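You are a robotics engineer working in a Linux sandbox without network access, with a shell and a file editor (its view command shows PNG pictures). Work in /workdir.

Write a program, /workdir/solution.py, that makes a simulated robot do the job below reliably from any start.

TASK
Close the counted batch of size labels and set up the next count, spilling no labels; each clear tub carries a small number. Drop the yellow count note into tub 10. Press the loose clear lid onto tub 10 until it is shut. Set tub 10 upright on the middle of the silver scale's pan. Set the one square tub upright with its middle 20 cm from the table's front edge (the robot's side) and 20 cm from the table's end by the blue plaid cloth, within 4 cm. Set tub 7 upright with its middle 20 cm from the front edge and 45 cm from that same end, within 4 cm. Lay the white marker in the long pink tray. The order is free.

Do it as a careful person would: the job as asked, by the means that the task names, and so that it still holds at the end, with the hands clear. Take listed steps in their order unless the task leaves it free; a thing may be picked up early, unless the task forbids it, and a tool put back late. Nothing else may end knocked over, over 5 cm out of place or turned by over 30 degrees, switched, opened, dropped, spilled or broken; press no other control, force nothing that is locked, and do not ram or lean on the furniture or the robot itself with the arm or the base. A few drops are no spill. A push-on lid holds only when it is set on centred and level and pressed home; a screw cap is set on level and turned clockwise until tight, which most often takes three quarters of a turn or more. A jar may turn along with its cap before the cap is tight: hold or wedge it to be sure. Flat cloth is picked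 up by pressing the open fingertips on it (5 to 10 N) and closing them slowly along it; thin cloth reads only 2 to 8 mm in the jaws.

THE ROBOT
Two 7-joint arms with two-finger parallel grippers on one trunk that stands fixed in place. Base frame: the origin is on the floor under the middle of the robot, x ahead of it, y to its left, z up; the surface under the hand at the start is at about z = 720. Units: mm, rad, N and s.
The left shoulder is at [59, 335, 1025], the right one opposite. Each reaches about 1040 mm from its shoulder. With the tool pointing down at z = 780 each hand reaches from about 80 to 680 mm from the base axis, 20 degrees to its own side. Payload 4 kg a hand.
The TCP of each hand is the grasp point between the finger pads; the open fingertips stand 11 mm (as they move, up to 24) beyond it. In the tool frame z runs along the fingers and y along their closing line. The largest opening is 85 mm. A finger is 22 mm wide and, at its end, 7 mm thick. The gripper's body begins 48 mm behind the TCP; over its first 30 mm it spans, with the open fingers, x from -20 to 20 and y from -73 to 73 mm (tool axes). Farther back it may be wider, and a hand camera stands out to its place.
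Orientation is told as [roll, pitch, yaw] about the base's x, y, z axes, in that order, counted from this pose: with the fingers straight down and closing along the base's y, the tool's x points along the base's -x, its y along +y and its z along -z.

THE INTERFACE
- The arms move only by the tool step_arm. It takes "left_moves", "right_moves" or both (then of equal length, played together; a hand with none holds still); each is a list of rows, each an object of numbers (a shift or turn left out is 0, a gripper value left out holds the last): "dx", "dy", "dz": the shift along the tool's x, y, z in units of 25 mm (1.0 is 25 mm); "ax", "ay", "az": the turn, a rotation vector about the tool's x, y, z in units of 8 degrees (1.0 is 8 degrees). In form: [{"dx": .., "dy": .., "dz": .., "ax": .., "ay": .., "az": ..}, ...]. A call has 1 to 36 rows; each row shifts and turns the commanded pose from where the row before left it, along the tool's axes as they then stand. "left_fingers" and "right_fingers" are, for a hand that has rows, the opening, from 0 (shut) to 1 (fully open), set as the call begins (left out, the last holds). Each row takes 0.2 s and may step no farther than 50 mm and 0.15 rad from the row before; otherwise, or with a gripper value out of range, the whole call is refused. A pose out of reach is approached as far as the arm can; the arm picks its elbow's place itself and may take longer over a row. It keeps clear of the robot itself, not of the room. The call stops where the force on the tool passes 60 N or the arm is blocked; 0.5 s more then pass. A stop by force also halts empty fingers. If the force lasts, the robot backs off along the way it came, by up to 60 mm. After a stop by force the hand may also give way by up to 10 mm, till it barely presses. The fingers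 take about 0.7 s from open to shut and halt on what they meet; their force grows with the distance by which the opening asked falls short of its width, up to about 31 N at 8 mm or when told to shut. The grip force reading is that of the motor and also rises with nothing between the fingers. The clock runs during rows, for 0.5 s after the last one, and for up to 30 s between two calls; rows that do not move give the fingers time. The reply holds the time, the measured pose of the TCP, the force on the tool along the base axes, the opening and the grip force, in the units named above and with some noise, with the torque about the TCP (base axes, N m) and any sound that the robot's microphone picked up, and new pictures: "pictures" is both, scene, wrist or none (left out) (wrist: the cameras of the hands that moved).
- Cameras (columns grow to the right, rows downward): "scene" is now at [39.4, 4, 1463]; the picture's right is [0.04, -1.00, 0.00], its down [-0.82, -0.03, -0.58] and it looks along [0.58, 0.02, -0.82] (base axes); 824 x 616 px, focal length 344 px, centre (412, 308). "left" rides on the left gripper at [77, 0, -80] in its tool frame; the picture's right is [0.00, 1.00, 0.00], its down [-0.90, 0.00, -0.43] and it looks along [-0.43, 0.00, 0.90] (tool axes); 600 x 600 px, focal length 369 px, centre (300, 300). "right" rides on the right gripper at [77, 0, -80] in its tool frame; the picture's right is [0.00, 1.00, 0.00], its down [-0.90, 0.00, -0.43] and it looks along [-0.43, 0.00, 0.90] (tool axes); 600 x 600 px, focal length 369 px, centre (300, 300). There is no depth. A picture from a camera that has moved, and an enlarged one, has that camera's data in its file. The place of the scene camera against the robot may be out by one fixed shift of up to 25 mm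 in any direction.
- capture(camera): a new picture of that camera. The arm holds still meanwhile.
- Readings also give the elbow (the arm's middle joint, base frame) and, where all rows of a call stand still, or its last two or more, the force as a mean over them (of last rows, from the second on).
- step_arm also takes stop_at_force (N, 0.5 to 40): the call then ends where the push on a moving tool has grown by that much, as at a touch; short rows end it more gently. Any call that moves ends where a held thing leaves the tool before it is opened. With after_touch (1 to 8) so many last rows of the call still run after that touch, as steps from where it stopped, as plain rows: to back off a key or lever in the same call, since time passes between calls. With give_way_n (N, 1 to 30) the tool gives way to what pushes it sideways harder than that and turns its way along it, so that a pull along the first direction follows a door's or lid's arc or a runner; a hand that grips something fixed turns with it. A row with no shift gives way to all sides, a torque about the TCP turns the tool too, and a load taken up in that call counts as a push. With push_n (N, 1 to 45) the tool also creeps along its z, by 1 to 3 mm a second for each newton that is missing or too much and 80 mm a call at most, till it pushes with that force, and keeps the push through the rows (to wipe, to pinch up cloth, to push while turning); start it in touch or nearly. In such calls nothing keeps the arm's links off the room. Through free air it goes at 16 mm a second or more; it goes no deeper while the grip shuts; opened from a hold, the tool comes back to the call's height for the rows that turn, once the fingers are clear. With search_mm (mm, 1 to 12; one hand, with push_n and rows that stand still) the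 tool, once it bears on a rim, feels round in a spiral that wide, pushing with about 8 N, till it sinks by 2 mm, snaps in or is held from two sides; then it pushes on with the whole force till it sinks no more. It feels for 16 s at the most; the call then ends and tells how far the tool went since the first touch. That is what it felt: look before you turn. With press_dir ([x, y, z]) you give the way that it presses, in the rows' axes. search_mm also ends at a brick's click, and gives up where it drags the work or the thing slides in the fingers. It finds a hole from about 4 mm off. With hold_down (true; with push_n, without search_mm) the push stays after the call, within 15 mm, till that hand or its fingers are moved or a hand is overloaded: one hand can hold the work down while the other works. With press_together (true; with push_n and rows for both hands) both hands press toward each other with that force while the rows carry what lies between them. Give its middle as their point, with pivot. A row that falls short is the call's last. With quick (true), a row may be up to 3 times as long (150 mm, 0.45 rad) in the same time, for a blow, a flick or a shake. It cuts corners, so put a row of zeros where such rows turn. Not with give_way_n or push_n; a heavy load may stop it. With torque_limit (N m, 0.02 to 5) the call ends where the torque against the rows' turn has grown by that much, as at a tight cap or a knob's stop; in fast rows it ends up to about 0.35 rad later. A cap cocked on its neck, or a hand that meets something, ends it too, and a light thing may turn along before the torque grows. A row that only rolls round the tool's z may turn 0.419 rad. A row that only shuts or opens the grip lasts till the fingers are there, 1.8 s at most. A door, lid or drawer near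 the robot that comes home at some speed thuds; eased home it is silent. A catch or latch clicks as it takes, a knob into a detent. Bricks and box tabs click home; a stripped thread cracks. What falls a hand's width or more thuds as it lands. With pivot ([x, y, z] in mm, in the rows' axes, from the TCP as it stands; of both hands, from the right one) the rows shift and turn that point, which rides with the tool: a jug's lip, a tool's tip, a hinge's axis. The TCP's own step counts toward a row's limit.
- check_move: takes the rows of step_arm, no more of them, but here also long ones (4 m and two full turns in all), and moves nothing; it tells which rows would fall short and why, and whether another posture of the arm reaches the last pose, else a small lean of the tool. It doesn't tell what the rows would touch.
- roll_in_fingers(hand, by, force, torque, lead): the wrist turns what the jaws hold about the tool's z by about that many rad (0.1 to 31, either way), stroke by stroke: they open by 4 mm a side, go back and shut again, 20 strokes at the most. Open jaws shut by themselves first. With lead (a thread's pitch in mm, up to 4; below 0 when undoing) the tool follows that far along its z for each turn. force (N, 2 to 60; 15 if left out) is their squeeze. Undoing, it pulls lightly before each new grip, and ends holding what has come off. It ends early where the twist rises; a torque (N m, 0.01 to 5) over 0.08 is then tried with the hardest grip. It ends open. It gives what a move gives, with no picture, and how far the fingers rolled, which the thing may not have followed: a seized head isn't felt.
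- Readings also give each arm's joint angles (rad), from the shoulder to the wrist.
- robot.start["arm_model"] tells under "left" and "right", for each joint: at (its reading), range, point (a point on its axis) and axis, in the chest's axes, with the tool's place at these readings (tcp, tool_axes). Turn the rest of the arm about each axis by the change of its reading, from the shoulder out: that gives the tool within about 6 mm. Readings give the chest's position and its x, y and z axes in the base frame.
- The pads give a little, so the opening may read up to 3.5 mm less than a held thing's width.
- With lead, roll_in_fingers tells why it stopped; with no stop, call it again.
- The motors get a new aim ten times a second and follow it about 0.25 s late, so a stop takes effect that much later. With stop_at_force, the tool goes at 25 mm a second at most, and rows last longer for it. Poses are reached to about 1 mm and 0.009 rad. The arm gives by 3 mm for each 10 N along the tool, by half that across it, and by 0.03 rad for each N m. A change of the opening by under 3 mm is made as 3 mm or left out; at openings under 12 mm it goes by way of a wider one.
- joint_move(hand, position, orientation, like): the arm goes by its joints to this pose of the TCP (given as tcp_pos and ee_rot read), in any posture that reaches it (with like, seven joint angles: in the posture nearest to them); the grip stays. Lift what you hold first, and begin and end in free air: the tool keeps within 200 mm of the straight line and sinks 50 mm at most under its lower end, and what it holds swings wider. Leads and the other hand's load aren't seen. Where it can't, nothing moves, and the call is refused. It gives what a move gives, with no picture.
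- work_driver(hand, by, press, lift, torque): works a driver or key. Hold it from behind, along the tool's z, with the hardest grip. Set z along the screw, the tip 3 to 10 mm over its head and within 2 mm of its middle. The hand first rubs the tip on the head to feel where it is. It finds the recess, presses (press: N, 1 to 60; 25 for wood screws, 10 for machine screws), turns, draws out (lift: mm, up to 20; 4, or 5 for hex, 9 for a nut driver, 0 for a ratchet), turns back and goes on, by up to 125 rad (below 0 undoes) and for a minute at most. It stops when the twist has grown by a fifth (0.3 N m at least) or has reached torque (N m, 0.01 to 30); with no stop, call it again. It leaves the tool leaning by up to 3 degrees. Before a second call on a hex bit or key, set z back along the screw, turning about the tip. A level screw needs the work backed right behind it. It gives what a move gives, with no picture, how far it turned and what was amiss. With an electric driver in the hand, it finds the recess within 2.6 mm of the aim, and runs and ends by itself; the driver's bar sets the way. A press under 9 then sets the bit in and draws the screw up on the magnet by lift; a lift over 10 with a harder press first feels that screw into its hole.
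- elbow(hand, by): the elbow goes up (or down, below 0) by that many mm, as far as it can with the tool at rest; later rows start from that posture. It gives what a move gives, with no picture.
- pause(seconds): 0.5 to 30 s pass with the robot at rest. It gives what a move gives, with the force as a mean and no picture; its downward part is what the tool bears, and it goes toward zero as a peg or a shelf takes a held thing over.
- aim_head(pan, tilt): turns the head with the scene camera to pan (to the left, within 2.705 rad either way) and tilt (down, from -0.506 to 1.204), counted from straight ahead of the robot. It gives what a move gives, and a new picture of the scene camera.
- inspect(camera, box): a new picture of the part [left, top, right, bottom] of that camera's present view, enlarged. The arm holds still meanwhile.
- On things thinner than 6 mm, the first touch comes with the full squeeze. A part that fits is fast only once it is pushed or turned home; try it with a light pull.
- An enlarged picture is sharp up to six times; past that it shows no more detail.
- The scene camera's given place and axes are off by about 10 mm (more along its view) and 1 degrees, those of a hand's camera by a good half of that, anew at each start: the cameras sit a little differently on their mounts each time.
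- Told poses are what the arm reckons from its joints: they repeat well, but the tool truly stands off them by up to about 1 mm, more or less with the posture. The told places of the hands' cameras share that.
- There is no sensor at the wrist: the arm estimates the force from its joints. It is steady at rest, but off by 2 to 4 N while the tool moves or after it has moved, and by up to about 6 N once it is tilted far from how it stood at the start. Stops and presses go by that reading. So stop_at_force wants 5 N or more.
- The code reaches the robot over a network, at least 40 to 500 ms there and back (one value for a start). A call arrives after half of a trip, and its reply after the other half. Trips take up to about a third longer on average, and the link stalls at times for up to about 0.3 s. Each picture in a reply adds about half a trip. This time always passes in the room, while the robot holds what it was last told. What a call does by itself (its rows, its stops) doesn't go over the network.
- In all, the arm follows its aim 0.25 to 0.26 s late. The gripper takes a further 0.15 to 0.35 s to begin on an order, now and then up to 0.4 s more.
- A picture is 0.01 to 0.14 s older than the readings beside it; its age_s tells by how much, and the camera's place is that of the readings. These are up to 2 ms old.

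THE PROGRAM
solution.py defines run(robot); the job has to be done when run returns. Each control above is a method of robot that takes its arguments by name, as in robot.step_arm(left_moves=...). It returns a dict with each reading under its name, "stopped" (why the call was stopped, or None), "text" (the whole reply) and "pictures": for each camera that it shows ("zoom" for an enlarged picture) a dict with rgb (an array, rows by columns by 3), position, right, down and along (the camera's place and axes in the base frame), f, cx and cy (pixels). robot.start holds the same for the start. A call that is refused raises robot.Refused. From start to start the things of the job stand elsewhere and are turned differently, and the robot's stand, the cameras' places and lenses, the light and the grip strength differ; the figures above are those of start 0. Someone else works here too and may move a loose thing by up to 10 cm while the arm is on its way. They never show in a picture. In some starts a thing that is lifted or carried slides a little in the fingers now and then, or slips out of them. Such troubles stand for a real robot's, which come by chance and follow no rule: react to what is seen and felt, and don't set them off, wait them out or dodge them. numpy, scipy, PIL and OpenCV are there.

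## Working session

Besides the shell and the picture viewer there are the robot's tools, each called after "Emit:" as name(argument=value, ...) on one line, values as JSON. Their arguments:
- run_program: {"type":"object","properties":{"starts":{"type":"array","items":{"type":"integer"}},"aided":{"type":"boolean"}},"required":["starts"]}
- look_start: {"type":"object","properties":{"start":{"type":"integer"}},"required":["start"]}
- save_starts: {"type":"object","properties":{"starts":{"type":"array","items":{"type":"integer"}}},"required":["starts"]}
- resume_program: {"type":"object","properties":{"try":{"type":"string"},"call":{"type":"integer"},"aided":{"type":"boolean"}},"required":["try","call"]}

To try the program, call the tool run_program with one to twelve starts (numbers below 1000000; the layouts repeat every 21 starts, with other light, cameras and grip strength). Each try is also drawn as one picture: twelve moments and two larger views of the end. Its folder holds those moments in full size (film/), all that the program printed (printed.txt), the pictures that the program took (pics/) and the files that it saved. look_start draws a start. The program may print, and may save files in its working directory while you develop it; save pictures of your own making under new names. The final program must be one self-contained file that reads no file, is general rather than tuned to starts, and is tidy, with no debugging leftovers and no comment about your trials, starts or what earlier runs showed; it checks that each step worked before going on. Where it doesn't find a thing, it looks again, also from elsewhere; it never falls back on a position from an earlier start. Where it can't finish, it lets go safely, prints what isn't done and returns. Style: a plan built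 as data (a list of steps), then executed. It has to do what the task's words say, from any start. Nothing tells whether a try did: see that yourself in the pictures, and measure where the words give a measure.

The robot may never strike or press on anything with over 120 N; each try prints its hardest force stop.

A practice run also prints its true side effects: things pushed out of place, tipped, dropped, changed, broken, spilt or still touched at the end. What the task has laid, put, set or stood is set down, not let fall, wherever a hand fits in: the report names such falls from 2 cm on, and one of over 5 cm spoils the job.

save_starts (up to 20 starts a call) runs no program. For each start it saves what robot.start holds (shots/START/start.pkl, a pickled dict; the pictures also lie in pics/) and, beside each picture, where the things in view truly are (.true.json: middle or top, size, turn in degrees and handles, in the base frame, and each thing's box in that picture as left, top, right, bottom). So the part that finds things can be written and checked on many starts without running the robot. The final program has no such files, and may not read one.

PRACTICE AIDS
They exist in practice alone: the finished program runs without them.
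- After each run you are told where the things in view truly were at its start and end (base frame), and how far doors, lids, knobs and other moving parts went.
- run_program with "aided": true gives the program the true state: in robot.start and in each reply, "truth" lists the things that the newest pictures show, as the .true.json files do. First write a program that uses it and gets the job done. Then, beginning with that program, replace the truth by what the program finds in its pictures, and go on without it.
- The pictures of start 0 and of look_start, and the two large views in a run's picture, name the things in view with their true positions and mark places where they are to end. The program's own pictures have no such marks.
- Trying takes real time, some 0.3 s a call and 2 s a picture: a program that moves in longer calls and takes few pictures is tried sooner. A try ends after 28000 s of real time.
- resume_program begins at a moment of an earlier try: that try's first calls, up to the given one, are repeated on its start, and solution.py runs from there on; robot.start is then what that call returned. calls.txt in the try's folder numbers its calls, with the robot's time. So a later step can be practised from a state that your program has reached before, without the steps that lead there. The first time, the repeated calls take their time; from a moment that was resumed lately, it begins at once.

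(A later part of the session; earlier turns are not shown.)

```bash
cd /workdir; cat dev/p2_vision.py
```

```text
# ---------------------------------------------------------------- pictures

def pale(r, g, b):
    return np.log(np.minimum(np.minimum(r, g), b) + 15)


def bright(r, g, b):
    return np.log((r + g + b) / 3 + 10)


def vivid(r, g, b):
    return np.log(2 * np.maximum(np.maximum(r, g), b) - np.minimum(np.minimum(r, g), b) + 10)


def yellow(r, g, b):
    return 2.0 * (np.minimum(r, g) - b) / (np.maximum(r, g) + 15)


def pink(r, g, b):
    return np.clip(5 * np.minimum(b - g, r - b) / (r + 25), 0, 0.7)


def green(r, g, b):
    return (g - r) / (g + r + 20)


def grey(r, g, b):
    return (np.minimum(np.minimum(r, g), b) + 3) / (np.maximum(np.maximum(r, g), b) + 3)


def wooden(r, g, b):
    return np.maximum(r - g, 12) / 60


def gripper_parts(opening):
    """Corner points, in the tool frame, of convex parts that enclose the fingers."""
    half = opening / 2
    tip = math.sqrt(57.5 ** 2 - (half - 5.5) ** 2) - 33
    finger = [(11, half, tip), (11, half + 8, tip), (11, half, tip - 38), (11, half + 17, tip - 38)]
    links = [(18, half, tip - 38), (18, half + 28, tip - 38), (20, 0, -55), (20, 70, -55)]
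    return [np.array([(sx * x, sy * y, z) for x, y, z in part for sx in (-1, 1)])
            for part in (finger, links) for sy in (-1, 1)]


class View:
    """A picture with its camera's place, corrected by the mount, and the fingers left out."""

    def __init__(self, picture, mount=None, tool=None, opening=OPEN):
        self.rgb = picture["rgb"].astype(np.float32)
        self.focal = picture["f"]
        self.centre = np.array([picture["cx"], picture["cy"]]) - 0.5
        axes = np.array([picture["right"], picture["down"], picture["along"]], float).T
        self.camera = Pose(np.array(picture["position"], float), axes)
        if mount is not None:
            self.camera = self.camera @ mount
        self.hidden = np.zeros(self.rgb.shape[:2], np.uint8)
        for part in gripper_parts(opening) if tool is not None else ():
            hull = cv2.convexHull(self.pixels(tool.apply(part)).astype(np.int32))
            cv2.fillConvexPoly(self.hidden, hull, 1)
        self.hidden = cv2.dilate(self.hidden, np.ones((9, 9), np.uint8))
        self.cues = {}

    def pixels(self, points):
        local = self.camera.inverse().apply(points)
        return self.centre + self.focal * local[..., :2] / np.maximum(local[..., 2:], 1.0)

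    def rays(self, pixels):
        """Unit directions in the camera's frame."""
        rays = np.c_[(pixels - self.centre) / self.focal, np.ones(len(pixels))]
        return rays / np.linalg.norm(rays, axis=1, keepdims=True)

    def sample(self, cue, points):
        """The cue at a table of points; NaN where they are not in sight."""
        if cue not in self.cues:
            self.cues[cue] = np.where(self.hidden, np.nan, cue(*cv2.split(self.rgb)))
        pixels = np.clip(self.pixels(points), -9, 9999).astype(np.float32)
        return cv2.remap(self.cues[cue].astype(np.float32), pixels, None, cv2.INTER_LINEAR,
                         borderValue=float("nan"))

    def differs_from(self, other):
        """Whether more than a speck has changed against another picture from the same place."""
        change = cv2.blur(bright(*cv2.split(self.rgb)) - bright(*cv2.split(other.rgb)), (3, 3))
        return np.sum(abs(change - np.median(change)) > 0.45) > 450

    def grain(self, points):
        """Millimetres to a pixel at these points."""
        return np.linalg.norm(points - self.camera.p, axis=-1) / self.focal


def grid(xs, ys, z=0.0):
    return np.stack(np.broadcast_arrays(xs[:, None], ys[None, :], z), axis=-1)


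def patch(views, cue, pose, xs, ys):
    """The median of a cue over a patch of a thing; NaN if it is not in sight."""
    points = pose.apply(grid(np.linspace(*xs, 9), np.linspace(*ys, 7)))
    values = np.concatenate([view.sample(cue, points).ravel() for view in views])
    values = values[np.isfinite(values)]
    return float(np.median(values)) if len(values) > 10 else math.nan


def landmarks(view):
    """Small marks in the table's wood: their rough places, the rays to them, and their looks."""
    cell = 0.8
    table = grid(*(WORK_MIDDLE[k] + np.arange(-WORK_REACH[k], WORK_REACH[k], 10) for k in (0, 1)),
                 TABLE_Z)
    shown = table[(np.nan_to_num(view.sample(wooden, table)) > 0.4) & (view.grain(table) < 1.5)]
    marks = ()
    if len(shown) > 50:
        points = grid(*(np.arange(shown[:, k].min(), shown[:, k].max() + 10, cell) for k in (0, 1)),
                      TABLE_Z)
        wood = cv2.blur(np.nan_to_num(view.sample(wooden, points)), (5, 5)) > 0.4
        wood = cv2.erode(wood.astype(np.uint8), np.ones((15, 15), np.uint8))
        plan = np.nan_to_num(view.sample(bright, points), nan=4.5)
        plan = np.clip(128 + 300 * (plan - cv2.GaussianBlur(plan, (0, 0), 10)), 0, 255)
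        sift = cv2.SIFT_create(3000, 3, 0.01, 12, 1.6, True)
        marks, looks = sift.detectAndCompute(plan.astype(np.uint8), wood)
    if not marks:
        return np.zeros((0, 3)), np.zeros((0, 3)), np.zeros((0, 128), np.float32)
    places = points[0, 0] + cell * np.array([(mark.pt[1], mark.pt[0], 0) for mark in marks])
    return places, view.rays(view.pixels(places)), looks


def shared_marks(marks_a, marks_b):
    """The rays, from each of two views, to the marks that both show."""
    (places_a, rays_a, looks_a), (places_b, rays_b, looks_b) = marks_a, marks_b
    near = (cdist(places_a, places_b) < 70).astype(np.uint8)
    rivals = cv2.BFMatcher().knnMatch(looks_a, looks_b, k=2, mask=near) if near.any() else []
    best = [two[0] for two in rivals if len(two) == 2 and two[0].distance < 0.8 * two[1].distance]
    return rays_a[[pair.queryIdx for pair in best]], rays_b[[pair.trainIdx for pair in best]]


def crossing(camera_a, rays_a, camera_b, rays_b):
    """For pairs of rays: how far they pass each other, how high, and the sine of their angle."""
    a, b = rays_a @ camera_a.R.T, rays_b @ camera_b.R.T
    across, base = np.cross(a, b), camera_b.p - camera_a.p
    sine = np.linalg.norm(across, axis=1) + 1e-9
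    along = np.sum(np.cross(base, b) * across, axis=1) / sine ** 2
    return across @ base / sine, camera_a.p[2] + along * a[:, 2] - TABLE_Z, sine


def find_mounts(views, owners):
    """How each hand camera (owner 0 or 1) sits against its told place, from shared marks."""
    marks = [landmarks(view) for view in views]
    pairs = []
    for a, b in combinations(range(len(views)), 2):
        rays_a, rays_b = shared_marks(marks[a], marks[b])
        miss, height, sine = crossing(views[a].camera, rays_a, views[b].camera, rays_b)
        likely = (abs(miss) < 35) & (abs(height - 20) * sine < 45) & (sine > 0.08)
        pairs.append((a, rays_a[likely], b, rays_b[likely]))

    def mounts(x):
        return [Pose(own[:3], cv2.Rodrigues(np.radians(own[3:]))[0]) for own in x.reshape(2, 6)]

    def errors(x):
        both = mounts(x)
        cameras = [view.camera @ both[owner] for view, owner in zip(views, owners)]
        met = [crossing(cameras[a], rays_a, cameras[b], rays_b) for a, rays_a, b, rays_b in pairs]
        return np.concatenate([miss for miss, _, _ in met] + [h * s for _, h, s in met])

    x, limit = np.zeros(12), np.array([30.0, 30.0, 35.0, 3.0, 3.0, 3.0] * 2)
    for scale in (6, 2, 0.7):
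        x = least_squares(errors, x, loss="cauchy", f_scale=scale, bounds=(-limit, limit),
                          x_scale=limit).x
    agree = np.all(abs(errors(x).reshape(2, -1)) < 1.2, axis=0)
    seen_by = np.array([(owners[a], owners[b]) for a, rays, b, _ in pairs for _ in rays])
    if min(np.sum(np.any(seen_by[agree] == owner, axis=1)) for owner in range(2)) < 40:
        raise Trouble("the hand cameras' pictures do not agree with each other")
    return mounts(x)


# ---------------------------------------------------------------- finding outlines

@dataclass(frozen=True)
class Shape:
    """A thing as its outline from above: a rounded rectangle, long along its own x."""
    name: str
    length: float
    width: float
    corner: float
    height: float           # of the outline over what the thing stands on
    cue: object             # what is higher inside the outline than outside
    band: float = 0.0       # the width of the rim, if only that shows
    number: str = ""
    sure: float = 0.68      # the share of the outline that has to show
    in_sight: float = 0.75  # the share of it that a close look has in sight, glare aside
    blur: float = 0.7       # how far off the outline its edge may show, besides a pixel
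    beyond: tuple = (0.0, 2.0)      # how far the body stands past the outline's ends, and over it

    def outline(self):
        """Points along the outline and their outward normals."""
        points, normals = [], []
        for side in range(4):
            out, along = heading(90 * side), heading(90 * side + 90)
            size = np.array([self.length, self.width])[[side % 2, 1 - side % 2]]
            deep, wide = size / 2 - self.corner
            count = max(2, min(20, round(wide / 2.5)))
            for part in (np.arange(count) + 0.5) / count * 2 - 1:
                points.append((deep + self.corner) * out + part * wide * along)
                normals.append(out)
            for angle in (22.5, 45, 67.5) if self.corner > 10 else ():
                normals.append(heading(90 * side + angle))
                points.append(deep * out + wide * along + self.corner * normals[-1])
        return np.array(points), np.array(normals)

    def distance(self, pose, points):
        """How far points lie outside the thing's body."""
        local = pose.inverse().apply(points)
        core = np.array([self.length / 2 + self.beyond[0], self.width / 2]) - self.corner
        beside = np.linalg.norm(np.maximum(abs(local[..., :2]) - core, 0), axis=-1) - self.corner
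        return np.maximum(beside, local[..., 2] - self.beyond[1])

    def underside(self):
        body = replace(self, length=self.length + 2 * self.beyond[0])
        return body.outline()[0] - self.height * Z


def contrast(shape, sample):
    """How strongly the outline shows, from 0 to 1; sample(mm) gives the cue that far outside it."""
    inside = sample(-(shape.band / 2 or 3.5))
    step = inside - sample(3.0)
    if shape.band:
        step = np.minimum(step, inside - sample(-shape.band - 2.0) + 0.1)
    return np.tanh(np.maximum(step, -0.05) / 0.4)


def search(shape, views, middle, reach, yaws=(-90, 90), count=4):
    """The likeliest level places of the outline within reach (x, y) of the middle."""
    cell, bins = 2.0, 24
    points, normals = shape.outline()
    radius = np.linalg.norm(points, axis=1).max()
    border = int(radius / cell) + 2
    inner = (np.broadcast_to(reach, 2) / cell).astype(int)
    places = grid(*(middle[k] + cell * np.arange(-inner[k] - border, inner[k] + border + 1)
                    for k in range(2)), middle[2])
    shows = np.zeros((bins,) + places.shape[:2], np.float32)
    weights = np.zeros_like(shows)
    for view in views:
        plan = view.sample(shape.cue, places)
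        weight = (view.grain(places) ** -3).astype(np.float32)
        for k in range(bins):
            out = heading(k * 360 / bins) / cell
            value = contrast(shape, lambda mm: cv2.warpAffine(
                plan, np.array([[1, 0, -mm * out[1]], [0, 1, -mm * out[0]]]), plan.shape[::-1]))
            shows[k] += weight * np.nan_to_num(value)
            weights[k] += weight * np.isfinite(value)
    shows = np.where(weights > 0, shows / (weights + 1e-9), np.float32(0.15))
    best = np.full(2 * inner + 1, -1.0, np.float32)
    best_yaw = np.zeros_like(best)
    for yaw in np.arange(*yaws, min(8.0, math.degrees(4.0 / radius))):
        total = np.zeros_like(best)
        corners = np.rint(points @ turn(Z, yaw).T / cell).astype(int) + border
        for (i, j, _), normal in zip(corners, normals):
            k = round((bearing(normal) + yaw) * bins / 360) % bins
            total += shows[k, i:i + best.shape[0], j:j + best.shape[1]]
        best_yaw[total > best] = yaw
        best = np.maximum(best, total)
    found = []
    for _ in range(count):
        i, j = np.unravel_index(best.argmax(), best.shape)
        if best[i, j] > 0:
            found.append(level(places[i + border, j + border], best_yaw[i, j]))
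        best[max(i - 12, 0):i + 13, max(j - 12, 0):j + 13] = 0
    return found


FLAT, LOOSE = [0, 1, 5], [0, 1, 2, 3, 4, 5]     # the shifts and turns that a fit may change


def edge_offsets(shape, view, pose, slack):
    """For each point of the outline: how far outside it the edge shows, and how clearly."""
    points, normals = shape.outline()
    span = max(1, round(view.grain(pose.p) / 0.2))
    offsets = 0.2 * np.arange(-round(slack / 0.2) - 2 * span, round(slack / 0.2) + 2 * span + 1)
    across = points[:, None] + offsets[:, None] * normals[:, None]
    along = np.cross(Z, normals)[:, None]
    profile = np.mean([view.sample(shape.cue, pose.apply(across + mm * along))
                       for mm in (-1.5, 0, 1.5)], axis=0)
    out_of_sight = np.isnan(profile).any(axis=1)
    profile = cv2.blur(np.nan_to_num(profile), (span | 1, 1))
    profile[out_of_sight] = np.nan
    steps = (profile[:, :-2 * span] - profile[:, 2 * span:])[:, span:-span]
    offsets = offsets[2 * span:-2 * span]
    picks = np.nan_to_num(steps * (1 - 0.3 * (offsets / slack) ** 2)).argmax(axis=1)
    return offsets[picks], steps[np.arange(len(picks)), picks]


def fit(shape, views, pose, free=FLAT, slacks=(4.0, 2.5, 1.6, 1.6)):
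    """The pose drawn onto the edges in the pictures."""
    points, normals = shape.outline()
    for slack in slacks:
        rows, offsets, weights = [], [], []
        for view in views:
            offset, step = edge_offsets(shape, view, pose, slack)
            ray = points - pose.inverse().apply(view.camera.p)
            sense = normals - np.outer(np.sum(normals * ray, axis=1) / ray[:, 2], Z)
            rows.append(np.c_[sense, np.cross(points, sense) / 100][:, free])
            offsets.append(offset)
            weights.append(np.clip(np.nan_to_num(step) / 0.25, 0, 1) / view.grain(pose.p) ** 2)
        rows, offsets, weights = (np.concatenate(part) for part in (rows, offsets, weights))
        change, trust = np.zeros(6), weights
        for _ in range(8):
            normal = (rows.T * trust) @ rows + 0.05 * np.eye(len(free))
            change[free] = np.linalg.solve(normal, (rows.T * trust) @ offsets)
            trust = weights / (1 + ((rows @ change[free] - offsets) / (0.3 * slack)) ** 2) ** 2
        pose = pose @ Pose(change[:3], cv2.Rodrigues(change[3:] / 100)[0])
    return pose


def support(shape, views, pose):
    """The share of the outline in sight that has its edge in place, and the share in sight.

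    An edge that is lost in glare counts as out of sight."""
    points, normals = shape.outline()
    hits, weights = [], []
    for view in views:
        offset, step = edge_offsets(shape, view, pose, shape.blur + 2.3)
        grain = view.grain(pose.p)
        hits.append((abs(offset) < shape.blur + grain) & (np.nan_to_num(step) > 0.07))
        glare = view.sample(pale, pose.apply([points + 3 * normals]))[0] > pale(235, 235, 235)
        weights.append((np.isfinite(step) & (hits[-1] | ~glare)) / grain ** 3)
    hits, weights = np.array(hits), np.array(weights)
    seen = weights.sum(axis=0) > 0
    if not seen.any():
        return 0.0, 0.0
    shares = (hits * weights).sum(axis=0)[seen] / weights.sum(axis=0)[seen]
    return float(shares.mean()), float(seen.mean())


NOTE = Shape("the note", 46, 45.5, 0, 1, yellow, sure=0.55, blur=1.2)
LID = Shape("the lid", 161.5, 109.7, 22, 4, pale, band=10)
TUB_10 = Shape("tub 10", 158.6, 106.8, 20.5, 56.5, pale, band=4.5, number="10")
TUB_7 = Shape("tub 7", 158.4, 105.3, 20.5, 42.4, pale, band=4.5, number="7")
SQUARE_TUB = Shape("the square tub", 158.7, 158.7, 20.5, 71.2, pale, band=4.5, sure=0.64, blur=1.3)
SHUT_TUB = replace(LID, name="tub 10 with its lid", height=58, sure=0.5, in_sight=0.5)
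SCALE = Shape("the scale", 219.5, 169, 20, 17.5, grey, sure=0.6, blur=2.0)
TRAY = Shape("the tray", 420, 43, 7, 7.5, pink, beyond=(0, 3.5))
MARKER = Shape("the marker", 107, 14.4, 0, 7, pale, beyond=(30, 7))
LID_ON_TUB = 59.0           # the height of the loose lid's outline over the table
MARKER_IN_TRAY = 11.0
NOTE_YELLOW = 0.9
HALF_TURN = level((0, 0, 0), 180)


class TableCorner(Shape):
    """The front edge and one end of the table; x runs back along the end, width along the front."""

    def outline(self):
        front = [(0, part * self.width, 0) for part in np.linspace(0.04, 1, 40)]
        end = [(part * self.length, 0, 0) for part in np.linspace(0.04, 1, 40)]
        return np.array(front + end), np.array([-X] * 40 + [-np.sign(self.width) * Y] * 40)


def cloth_side(views):
    """+1 if the blue cloth lies to the robot's left, -1 if to its right."""
    votes = 0
    for view in views:
        r, g, b = cv2.split(cv2.blur(view.rgb, (9, 9)))
        rows, columns = np.nonzero((b > 1.3 * r + 3) & (b > g) & (view.hidden == 0))
        rays = view.rays(np.c_[columns, rows]) @ view.camera.R.T
        votes += np.sign(view.camera.p[1] + 400 * rays[:, 1]).sum()
    return 1 if votes >= 0 else -1


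def has_wide_rim(views, pose):
    """Whether an even band runs inside the outline, as on the lid and not on an open tub."""
    points, normals = LID.outline()
    across = pose.apply(points[:, None] - np.linspace(2, 9.5, 11)[:, None] * normals[:, None])
    spread = np.concatenate([np.ptp(view.sample(pale, across), axis=1) for view in views])
    return np.sum(spread < 0.28) > np.sum(spread >= 0.28)


def has_whole_rim(shape, views, pose):
    """Whether the rim is pale all the way round, not pieced together from other things' rims."""
    points, normals = shape.outline()
    across = pose.apply(points[:, None] - np.array([0.5, 2, 3.5])[:, None] * normals[:, None])
    balance = 0.0
    for view in views:
        rim = view.sample(pale, across).max(axis=1)
        rim = rim[np.isfinite(rim)]
        if len(rim):
            balance += np.sum((rim > np.percentile(rim, 75) - 0.35) - 0.9) / view.grain(pose.p) ** 3
    return balance > 0


def vetted(shape, views, pose):
    """The pose with its x toward the thing's telling end; None if its marks are not there."""
    ends = [pose, pose @ HALF_TURN]
    if shape is SCALE:
        display = [patch(views, green, end, (72, 100), (-25, 25)) for end in ends]
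        return ends[int(display[1] > display[0])] if np.isfinite(display).all() else None
    if shape is MARKER:
        caps = np.array([patch(views, bright, end, (57, 70), (-3, 3)) for end in ends])
        darker = np.nan_to_num(patch(views, pale, pose, (-25, 25), (-3, 3)) - caps)
        return ends[darker.argmax()] if darker.max() > 0.9 else None
    if shape is NOTE:
        return pose if patch(views, yellow, pose, (-15, 15), (-15, 15)) > NOTE_YELLOW else None
    if shape in (LID, SHUT_TUB):
        return pose if has_wide_rim(views, pose) else None
    if shape in (SQUARE_TUB, TUB_7):
        return pose if has_whole_rim(shape, views, pose) else None
    return pose


def sticker(shape, end):
    """The sticker's frame on the tub's end wall: x to the right and y down, seen from outside."""
    wall = turn(Y, 12) @ np.array([Y, -Z, -X]).T
    return end @ Pose(np.array([shape.length / 2 - 8, 0, -20]), wall)


def read_number(view, frame):
    """The number from 1 to 10 that shows on a sticker, or None."""
    cell = 0.4
    points = grid(np.arange(-18, 18, cell), np.arange(-16, 16, cell)).transpose(1, 0, 2)
    picture = view.sample(bright, frame.apply(points))
    picture = cv2.GaussianBlur(np.exp(np.nan_to_num(picture)), (0, 0), 0.7)
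    scores = {}
    for number in map(str, range(1, 11)):
        ink = np.zeros((120, 200), np.uint8)
        cv2.putText(ink, number, (20, 100), cv2.FONT_HERSHEY_SIMPLEX, 3.5, 255, 15)
        left, top, width, height = cv2.boundingRect(ink)
        ink = ink[top:top + height, left:left + width]
        scores[number] = -1.0
        for tall, narrow in product((7, 8, 9, 10, 11), (0.6, 0.75, 0.9)):
            size = round(tall * narrow * width / height / cell), round(tall / cell)
            paper = 255 - np.pad(cv2.resize(ink, size, interpolation=cv2.INTER_AREA), 4)
            paper = cv2.GaussianBlur(paper.astype(np.float32), (0, 0), 1.0)
            match = cv2.matchTemplate(picture, paper, cv2.TM_CCOEFF_NORMED)
            scores[number] = max(scores[number], float(match.max()))
    best = max(scores, key=scores.get)
    return best if scores[best] > 0.65 else None
```

```bash
cd /workdir; cat dev/p4_world.py; cat dev/rim.py
```

```text
# ---------------------------------------------------------------- keeping track of the things

THINGS = (NOTE, LID, TUB_10, TUB_7, SQUARE_TUB, SCALE, TRAY, MARKER)
# Looks at the table for each hand: ahead, to its own side, the camera's distance, the hand's yaw.
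SURVEY = ((430, 330, 400, 100), (520, 170, 270, 40), (480, 40, 380, 100),
          (620, -50, 270, 140), (740, 90, 360, 180), (720, 340, 380, 170))
CLOSE = 230.0
STRAYS = 320.0              # a tub once seen close is not sought farther than this from there


def standing(shape, pose):
    """The thing's pose if it stands on the table at this place."""
    return level(at_height(pose.p, TABLE_Z + shape.height), pose.yaw)


def match(shape, views, guess, in_sight, loose=False):
    """The outline fitted near the guess, and how well the pictures bear it out.

    in_sight is the part of it that ought to be seen; a loose one may also lean or lie higher."""
    pose = fit(shape, views, guess)
    share, seen = support(shape, views, pose)
    if loose and shape.band and share < 0.8:
        free = fit(shape, views, pose, LOOSE, (5.0, 4.0, 3.0, 2.0, 1.6, 1.6))
        free_share, free_seen = support(shape, views, free)
        rise = abs(free.p[2] - guess.p[2])
        if free_share > max(share + 0.15, 0.85) and rise < 25:
            flat = level(at_height(free.p, guess.p[2]), free.yaw)
            pose, share, seen = flat if free.tilt < 5 and rise < 7 else free, free_share, free_seen
    pose = vetted(shape, views, pose)
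    return pose, 0.0 if pose is None else share * min(1.0, seen / in_sight)


def matches_around(shape, views, known, in_sight):
    """Matches for a level thing that may have slid or turned a little, the best one first."""
    guesses = search(shape, views, known.p, 70, (known.yaw - 44, known.yaw + 44), count=2)
    return sorted((match(shape, views, guess, in_sight) for guess in (known, *guesses)),
                  key=lambda found: -found[1])


class World:
    """Both hands, and where the things were last seen."""

    def __init__(self, robot):
        self.link = Link(robot)
        self.hands = [Hand(self.link, "left"), Hand(self.link, "right")]
        self.where = {}
        self.known_at = {}          # where each thing was last seen close, or set down
        self.carried = None         # the thing in the working hand, and the tool in its frame
        self.grips_tried = []
        self.note_dropped = False
        self.lid_is_on = False      # set on tub 10, as far as has been seen and felt
        self.corner = None          # the table's corner by the cloth, and its pose
        self.table = None
        self.side = 1
        self.working = None
        self.last_view = None
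        self.acts = 0
        self.troubles = (Trouble, robot.Refused)

    def use(self, hand):
        """Makes room for this hand."""
        if self.working not in (None, hand):
            self.working.travel(self.working.rest)
        self.working = hand
        return hand

    def park(self):
        self.use(None)

    def is_parked(self):
        return self.working is None

    def hand_for(self, point):
        """The hand at work if the point is not far over on the other side, else the nearer one."""
        if self.working is not None and point[1] * self.working.sign > -80:
            return self.working
        return self.hands[int(point[1] < 0)]

    def survey(self):
        """Views of the whole work place; the first ones also calibrate the hand cameras."""
        shots = []
        for hand, (ahead, aside, distance, yaw) in product(self.hands, SURVEY):
            point = np.array([ahead, aside * hand.sign, TABLE_Z])
            self.use(hand).travel(hand.vantage(point, distance, yaw * hand.sign))
            shots.append((hand, *hand.capture()))
        if self.hands[0].mount is None:
            self.hands[0].mount, self.hands[1].mount = find_mounts(
                [View(shot[1]) for shot in shots], [self.hands.index(shot[0]) for shot in shots])
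        return [View(picture, hand.mount, tool, opening) for hand, picture, tool, opening in shots]

    def take_stock(self):
        for hand in self.hands:
            hand.rise()
            hand.swing(hand.rest)
        views = self.survey()
        self.side = cloth_side(views)
        self.corner = TableCorner("the table", 280, -450 * self.side, 0, 0, wooden)
        front_quarter = np.array([330, 480 * self.side, TABLE_Z])
        guesses = search(self.corner, views, front_quarter, 200, (-20, 20))
        self.table, share = match(self.corner, views, guesses[0], 0.6) if guesses else (None, 0.0)
        if share < 0.4:
            raise Trouble("the table's corner is not to be seen")
        for shape in THINGS:
            for lead in self.candidates(shape, views, [TABLE_Z + shape.height])[:1]:
                self.where[shape] = lead

    def has_stock(self):
        return bool(self.where)

    def candidates(self, shape, views, heights=None):
        """The places on the table where the thing may be, the clearer and nearer ones first."""
        middles = [at_height(WORK_MIDDLE, z) for z in heights or self.heights(shape)]
        guesses = [guess for middle in middles
                   for guess in search(shape, views, middle, WORK_REACH, count=8)]
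        matches = [match(shape, views, guess, in_sight=1.0) for guess in guesses
                   if min(self.from_edges(guess.p)) > -20 and self.is_borne(shape, guess)]
        matches = [(pose, share) for pose, share in matches if share > 0.35]
        matches.sort(key=lambda found: max(norm(found[0].p[:2]), 850) / 1500 - found[1])
        return [pose for pose, _ in matches[:5]]

    def leads(self, shape):
        if shape in self.where:
            yield self.where[shape]
        for lead in self.candidates(shape, self.survey()):
            known = shape.band and shape in self.known_at
            if not known or norm(lead.p - self.where[shape].p) < STRAYS:
                yield lead

    def look_at(self, shape, pose, hand=None, aslant=False):
        """A close view, from above or aslant; the tray is to lie across the picture."""
        hand = self.use(hand or self.hand_for(pose.p))
        yaw = hand.pose.facing + 120 * aslant
        if shape is TRAY:
            yaw += wrap(pose.yaw + 90 - yaw, 180)
        distance = max(CLOSE, 0.8 * shape.length) + 40 * aslant
        hand.travel(hand.vantage(pose.p, distance, yaw, turn(X, -20 * aslant * hand.sign) @ -Z))
        self.last_view = hand.look()
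        return self.last_view

    def heights(self, shape):
        """The heights at which the outline may be: on the table, or where the thing may stand."""
        others = {LID: [LID_ON_TUB], SHUT_TUB: [SCALE.height + SHUT_TUB.height],
                  MARKER: [MARKER_IN_TRAY]}
        return [TABLE_Z + height for height in [shape.height] + others.get(shape, [])]

    def is_borne(self, shape, pose):
        """Whether the height goes with the place: the shut tub stands high only on the scale."""
        if shape is not SHUT_TUB or SCALE not in self.where:
            return True
        over_scale = SCALE.distance(self.where[SCALE], at_height(pose.p, TABLE_Z)) < 0
        return over_scale == (pose.p[2] > TABLE_Z + shape.height + 8)

    def examine(self, shape, lead, hand, aslant):
        """The thing's pose from a close look near the lead, or None."""
        for _ in range(3):
            views = [self.look_at(shape, lead, hand, aslant)]
            pose, share = match(shape, views, lead, shape.in_sight)
            if share < 0.88:
                guesses = [guess for z in self.heights(shape)
                           for guess in search(shape, views, at_height(lead.p, z), 125, count=2)]
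                others = [match(shape, views, guess, shape.in_sight, loose=True)
                          for guess in guesses if self.is_borne(shape, guess)]
                pose, share = max([(pose, share), *others], key=lambda found: found[1])
            if share < 0.5 or norm(pose.p - lead.p) < 30:
                return pose if share > shape.sure else None
            lead = pose
        return None

    def locate(self, shape, hand=None):
        """Where the thing is now; if need be it is sought from other sides and all over."""
        unread = []
        for lead in self.leads(shape):
            pose = self.examine(shape, lead, hand, False) or self.examine(shape, lead, hand, True)
            number = pose and self.number_on(shape, pose)
            if number == shape.number:
                return self.note_place(shape, pose)
            if pose and not number:
                unread.append(pose)
        if not unread:
            raise Blocked(f"{shape.name} is not to be seen")
        print(f"No number can be read on what looks like {shape.name}.")
        return self.note_place(shape, unread[0])

    def note_place(self, shape, pose):
        if shape is SCALE and shape in self.known_at and pose.gap(self.where[shape])[1] > 90:
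            pose = pose @ HALF_TURN     # its display may be covered by now
        self.where[shape] = pose
        self.known_at[shape] = pose.p
        return pose

    def number_on(self, shape, pose):
        """The number on a tub's stickers, unless it was read in this place; None if illegible."""
        unmoved = shape in self.known_at and norm(self.known_at[shape] - pose.p) < 40
        if unmoved or not shape.number:
            return shape.number
        hand, numbers = self.working, []
        frames = [sticker(shape, end) for end in (pose, pose @ HALF_TURN)]
        frames.sort(key=lambda frame: norm(frame.p - hand.shoulder))
        for aside, frame in product((0, 35, -35), frames):
            ray = (heading(bearing(frame.R[:, 2]) + aside) - 1.1 * Z) / math.hypot(1, 1.1)
            try:
                vantage = hand.vantage(frame.p, 290, ray=ray, slants=(0, 12))
            except Trouble:
                continue
            hand.travel(vantage)
            hand.look()
            numbers += filter(None, [read_number(hand.magnify(frame.p), frame)])
            if shape.number in numbers or len(numbers) > 1:
                break
        return numbers[-1] if numbers else None

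    def is_still_there(self, shape, hand):
        """A last look from where the hand is; what is still in its place is noted more exactly."""
        known = self.where[shape]
        pose, share = match(shape, [hand.look()], known, in_sight=0.45, loose=True)
        if (share < shape.sure - 0.1 or norm((pose.p - known.p)[:2]) > 4
                or abs(wrap(pose.yaw - known.yaw)) > 4):
            return False
        self.where[shape] = pose
        return True

    def confirm(self, shape, hand):
        if not self.is_still_there(shape, hand):
            raise Trouble(f"{shape.name} is no longer where it was")
        return self.where[shape]

    def let_go(self):
        """After a trouble: puts back what is still held, notes where it was left, gets clear."""
        hand, carried, self.carried = self.working, self.carried, None
        if hand is None:
            return
        hand.put_back()
        if carried is not None:
            shape, hold = carried
            self.where[shape] = standing(shape, hand.pose @ hold.inverse())
        if hand.opening < 20:
            hand.grip(hand.opening + 12)
        hand.rise()

    def room(self, points, apart_from=()):
        """How far these points stay from the known things."""
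        return min((float(shape.distance(pose, points).min()) for shape, pose in self.where.items()
                    if shape not in (NOTE, *apart_from)), default=math.inf)

    def under(self, shape, pose):
        """The other things that this one touches in that pose."""
        underside = pose.apply(shape.underside())
        return [other for other, place in self.where.items()
                if other is not shape and other.distance(place, underside).min() < 2]

    def hand_room(self, route, opening, apart_from=()):
        swept = [pose.apply(hand_points(opening)) for pose in spaced(route, 25, 10)]
        return self.room(np.array(swept), apart_from)

    def on_table(self, from_front, from_end, height=0.0):
        return self.table.apply([from_front, -from_end * self.side, height])

    def from_edges(self, point):
        """How far a point lies from the table's front edge, and from its end by the cloth."""
        return self.table.inverse().apply(point)[:2] * (1, -self.side)
# rim.py: replays see_to_rest's match on the first pictures at the scale
import sys,glob,json,re,pickle,os; sys.path.insert(0,'/workdir')
from solution import *
from multiprocessing import Pool
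def pic(f):
    j=json.load(open(f[:-4]+'.json')); j['rgb']=cv2.imread(f)[...,::-1].copy(); return j
CAM=Pose(CAMERA,np.array([[0,1,0],[-.9026,0,-.4305],[-.4305,0,.9026]]).T)
def tool(j): return Pose(np.array(j['position']),np.array([j['right'],j['down'],j['along']]).T)@CAM.inverse()
def one(run):
    fs=[f for f in sorted(glob.glob(run+'/pics/*.png')) if 'zoom' not in f and 'scene' not in f and '/000_' not in f]
    c=f'/tmp/mount_{run[-6:]}.pkl'
    if not os.path.exists(c):
        m=find_mounts([View(pic(f)) for f in fs[:12]],[int('right' in f[-12:]) for f in fs[:12]]); pickle.dump([(a.p,a.R) for a in m],open(c,'wb'))
    M=[Pose(*a) for a in pickle.load(open(c,'rb'))]
    T=[tool(json.load(open(f[:-4]+'.json'))) for f in fs]
    k=next(i for i in range(len(fs)-3) if T[i].gap(T[i+3])[0]<1.5 and 810<T[i].p[2]<822 and T[i].p[1]<-150)
    while T[k+1].gap(T[k])[0]<1.5: k+=1
    v=View(pic(fs[k]),M['right' in fs[k][-12:]],T[k],24)
    pans=[np.array([x,y,795.5]) for x in (438,488,538) for y in (-250,-300,-350)]
    ps=[T[k]@g.hold.inverse() for g in rim_grips(SHUT_TUB,None,None)]
    ps=[p for p in ps if abs((p.inverse()@T[k]).p[1])>20]
    # the side on which the labels show
    known=min(ps,key=lambda p:np.nanmean(v.sample(bright,p.apply(grid(np.linspace(-30,30,9),np.linspace(-15,15,7),-35)))) if min(norm((p.p-q)[:2]) for q in pans)<15 else 99)
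    known=level(at_height(known.p,795.5),known.yaw)
    guesses=search(SHUT_TUB,[v],known.p,70,(known.yaw-44,known.yaw+44),count=2)
    o=[]
    for g in (known,*guesses):
        p,s=match(SHUT_TUB,[v],g,0.35)
        if p is None: o.append('None'); continue
        d=(known.inverse()@T[k]).p-(p.inverse()@T[k]).p; R=(known.inverse()@T[k]).R
        o.append(f'across {d@R[:,1]:5.1f} along {d@R[:,0]:5.1f} yaw {wrap(p.yaw-known.yaw):5.1f} s {s:.2f}')
    return run[-6:]+' '+fs[k].split('/')[-1][:5]+' '+' | '.join(o)
if __name__=='__main__':
    for l in Pool(4).map(one,sorted(r for p in sys.argv[1:] for r in glob.glob(f'/workdir/runs/{p}_*'))): print(l)
```

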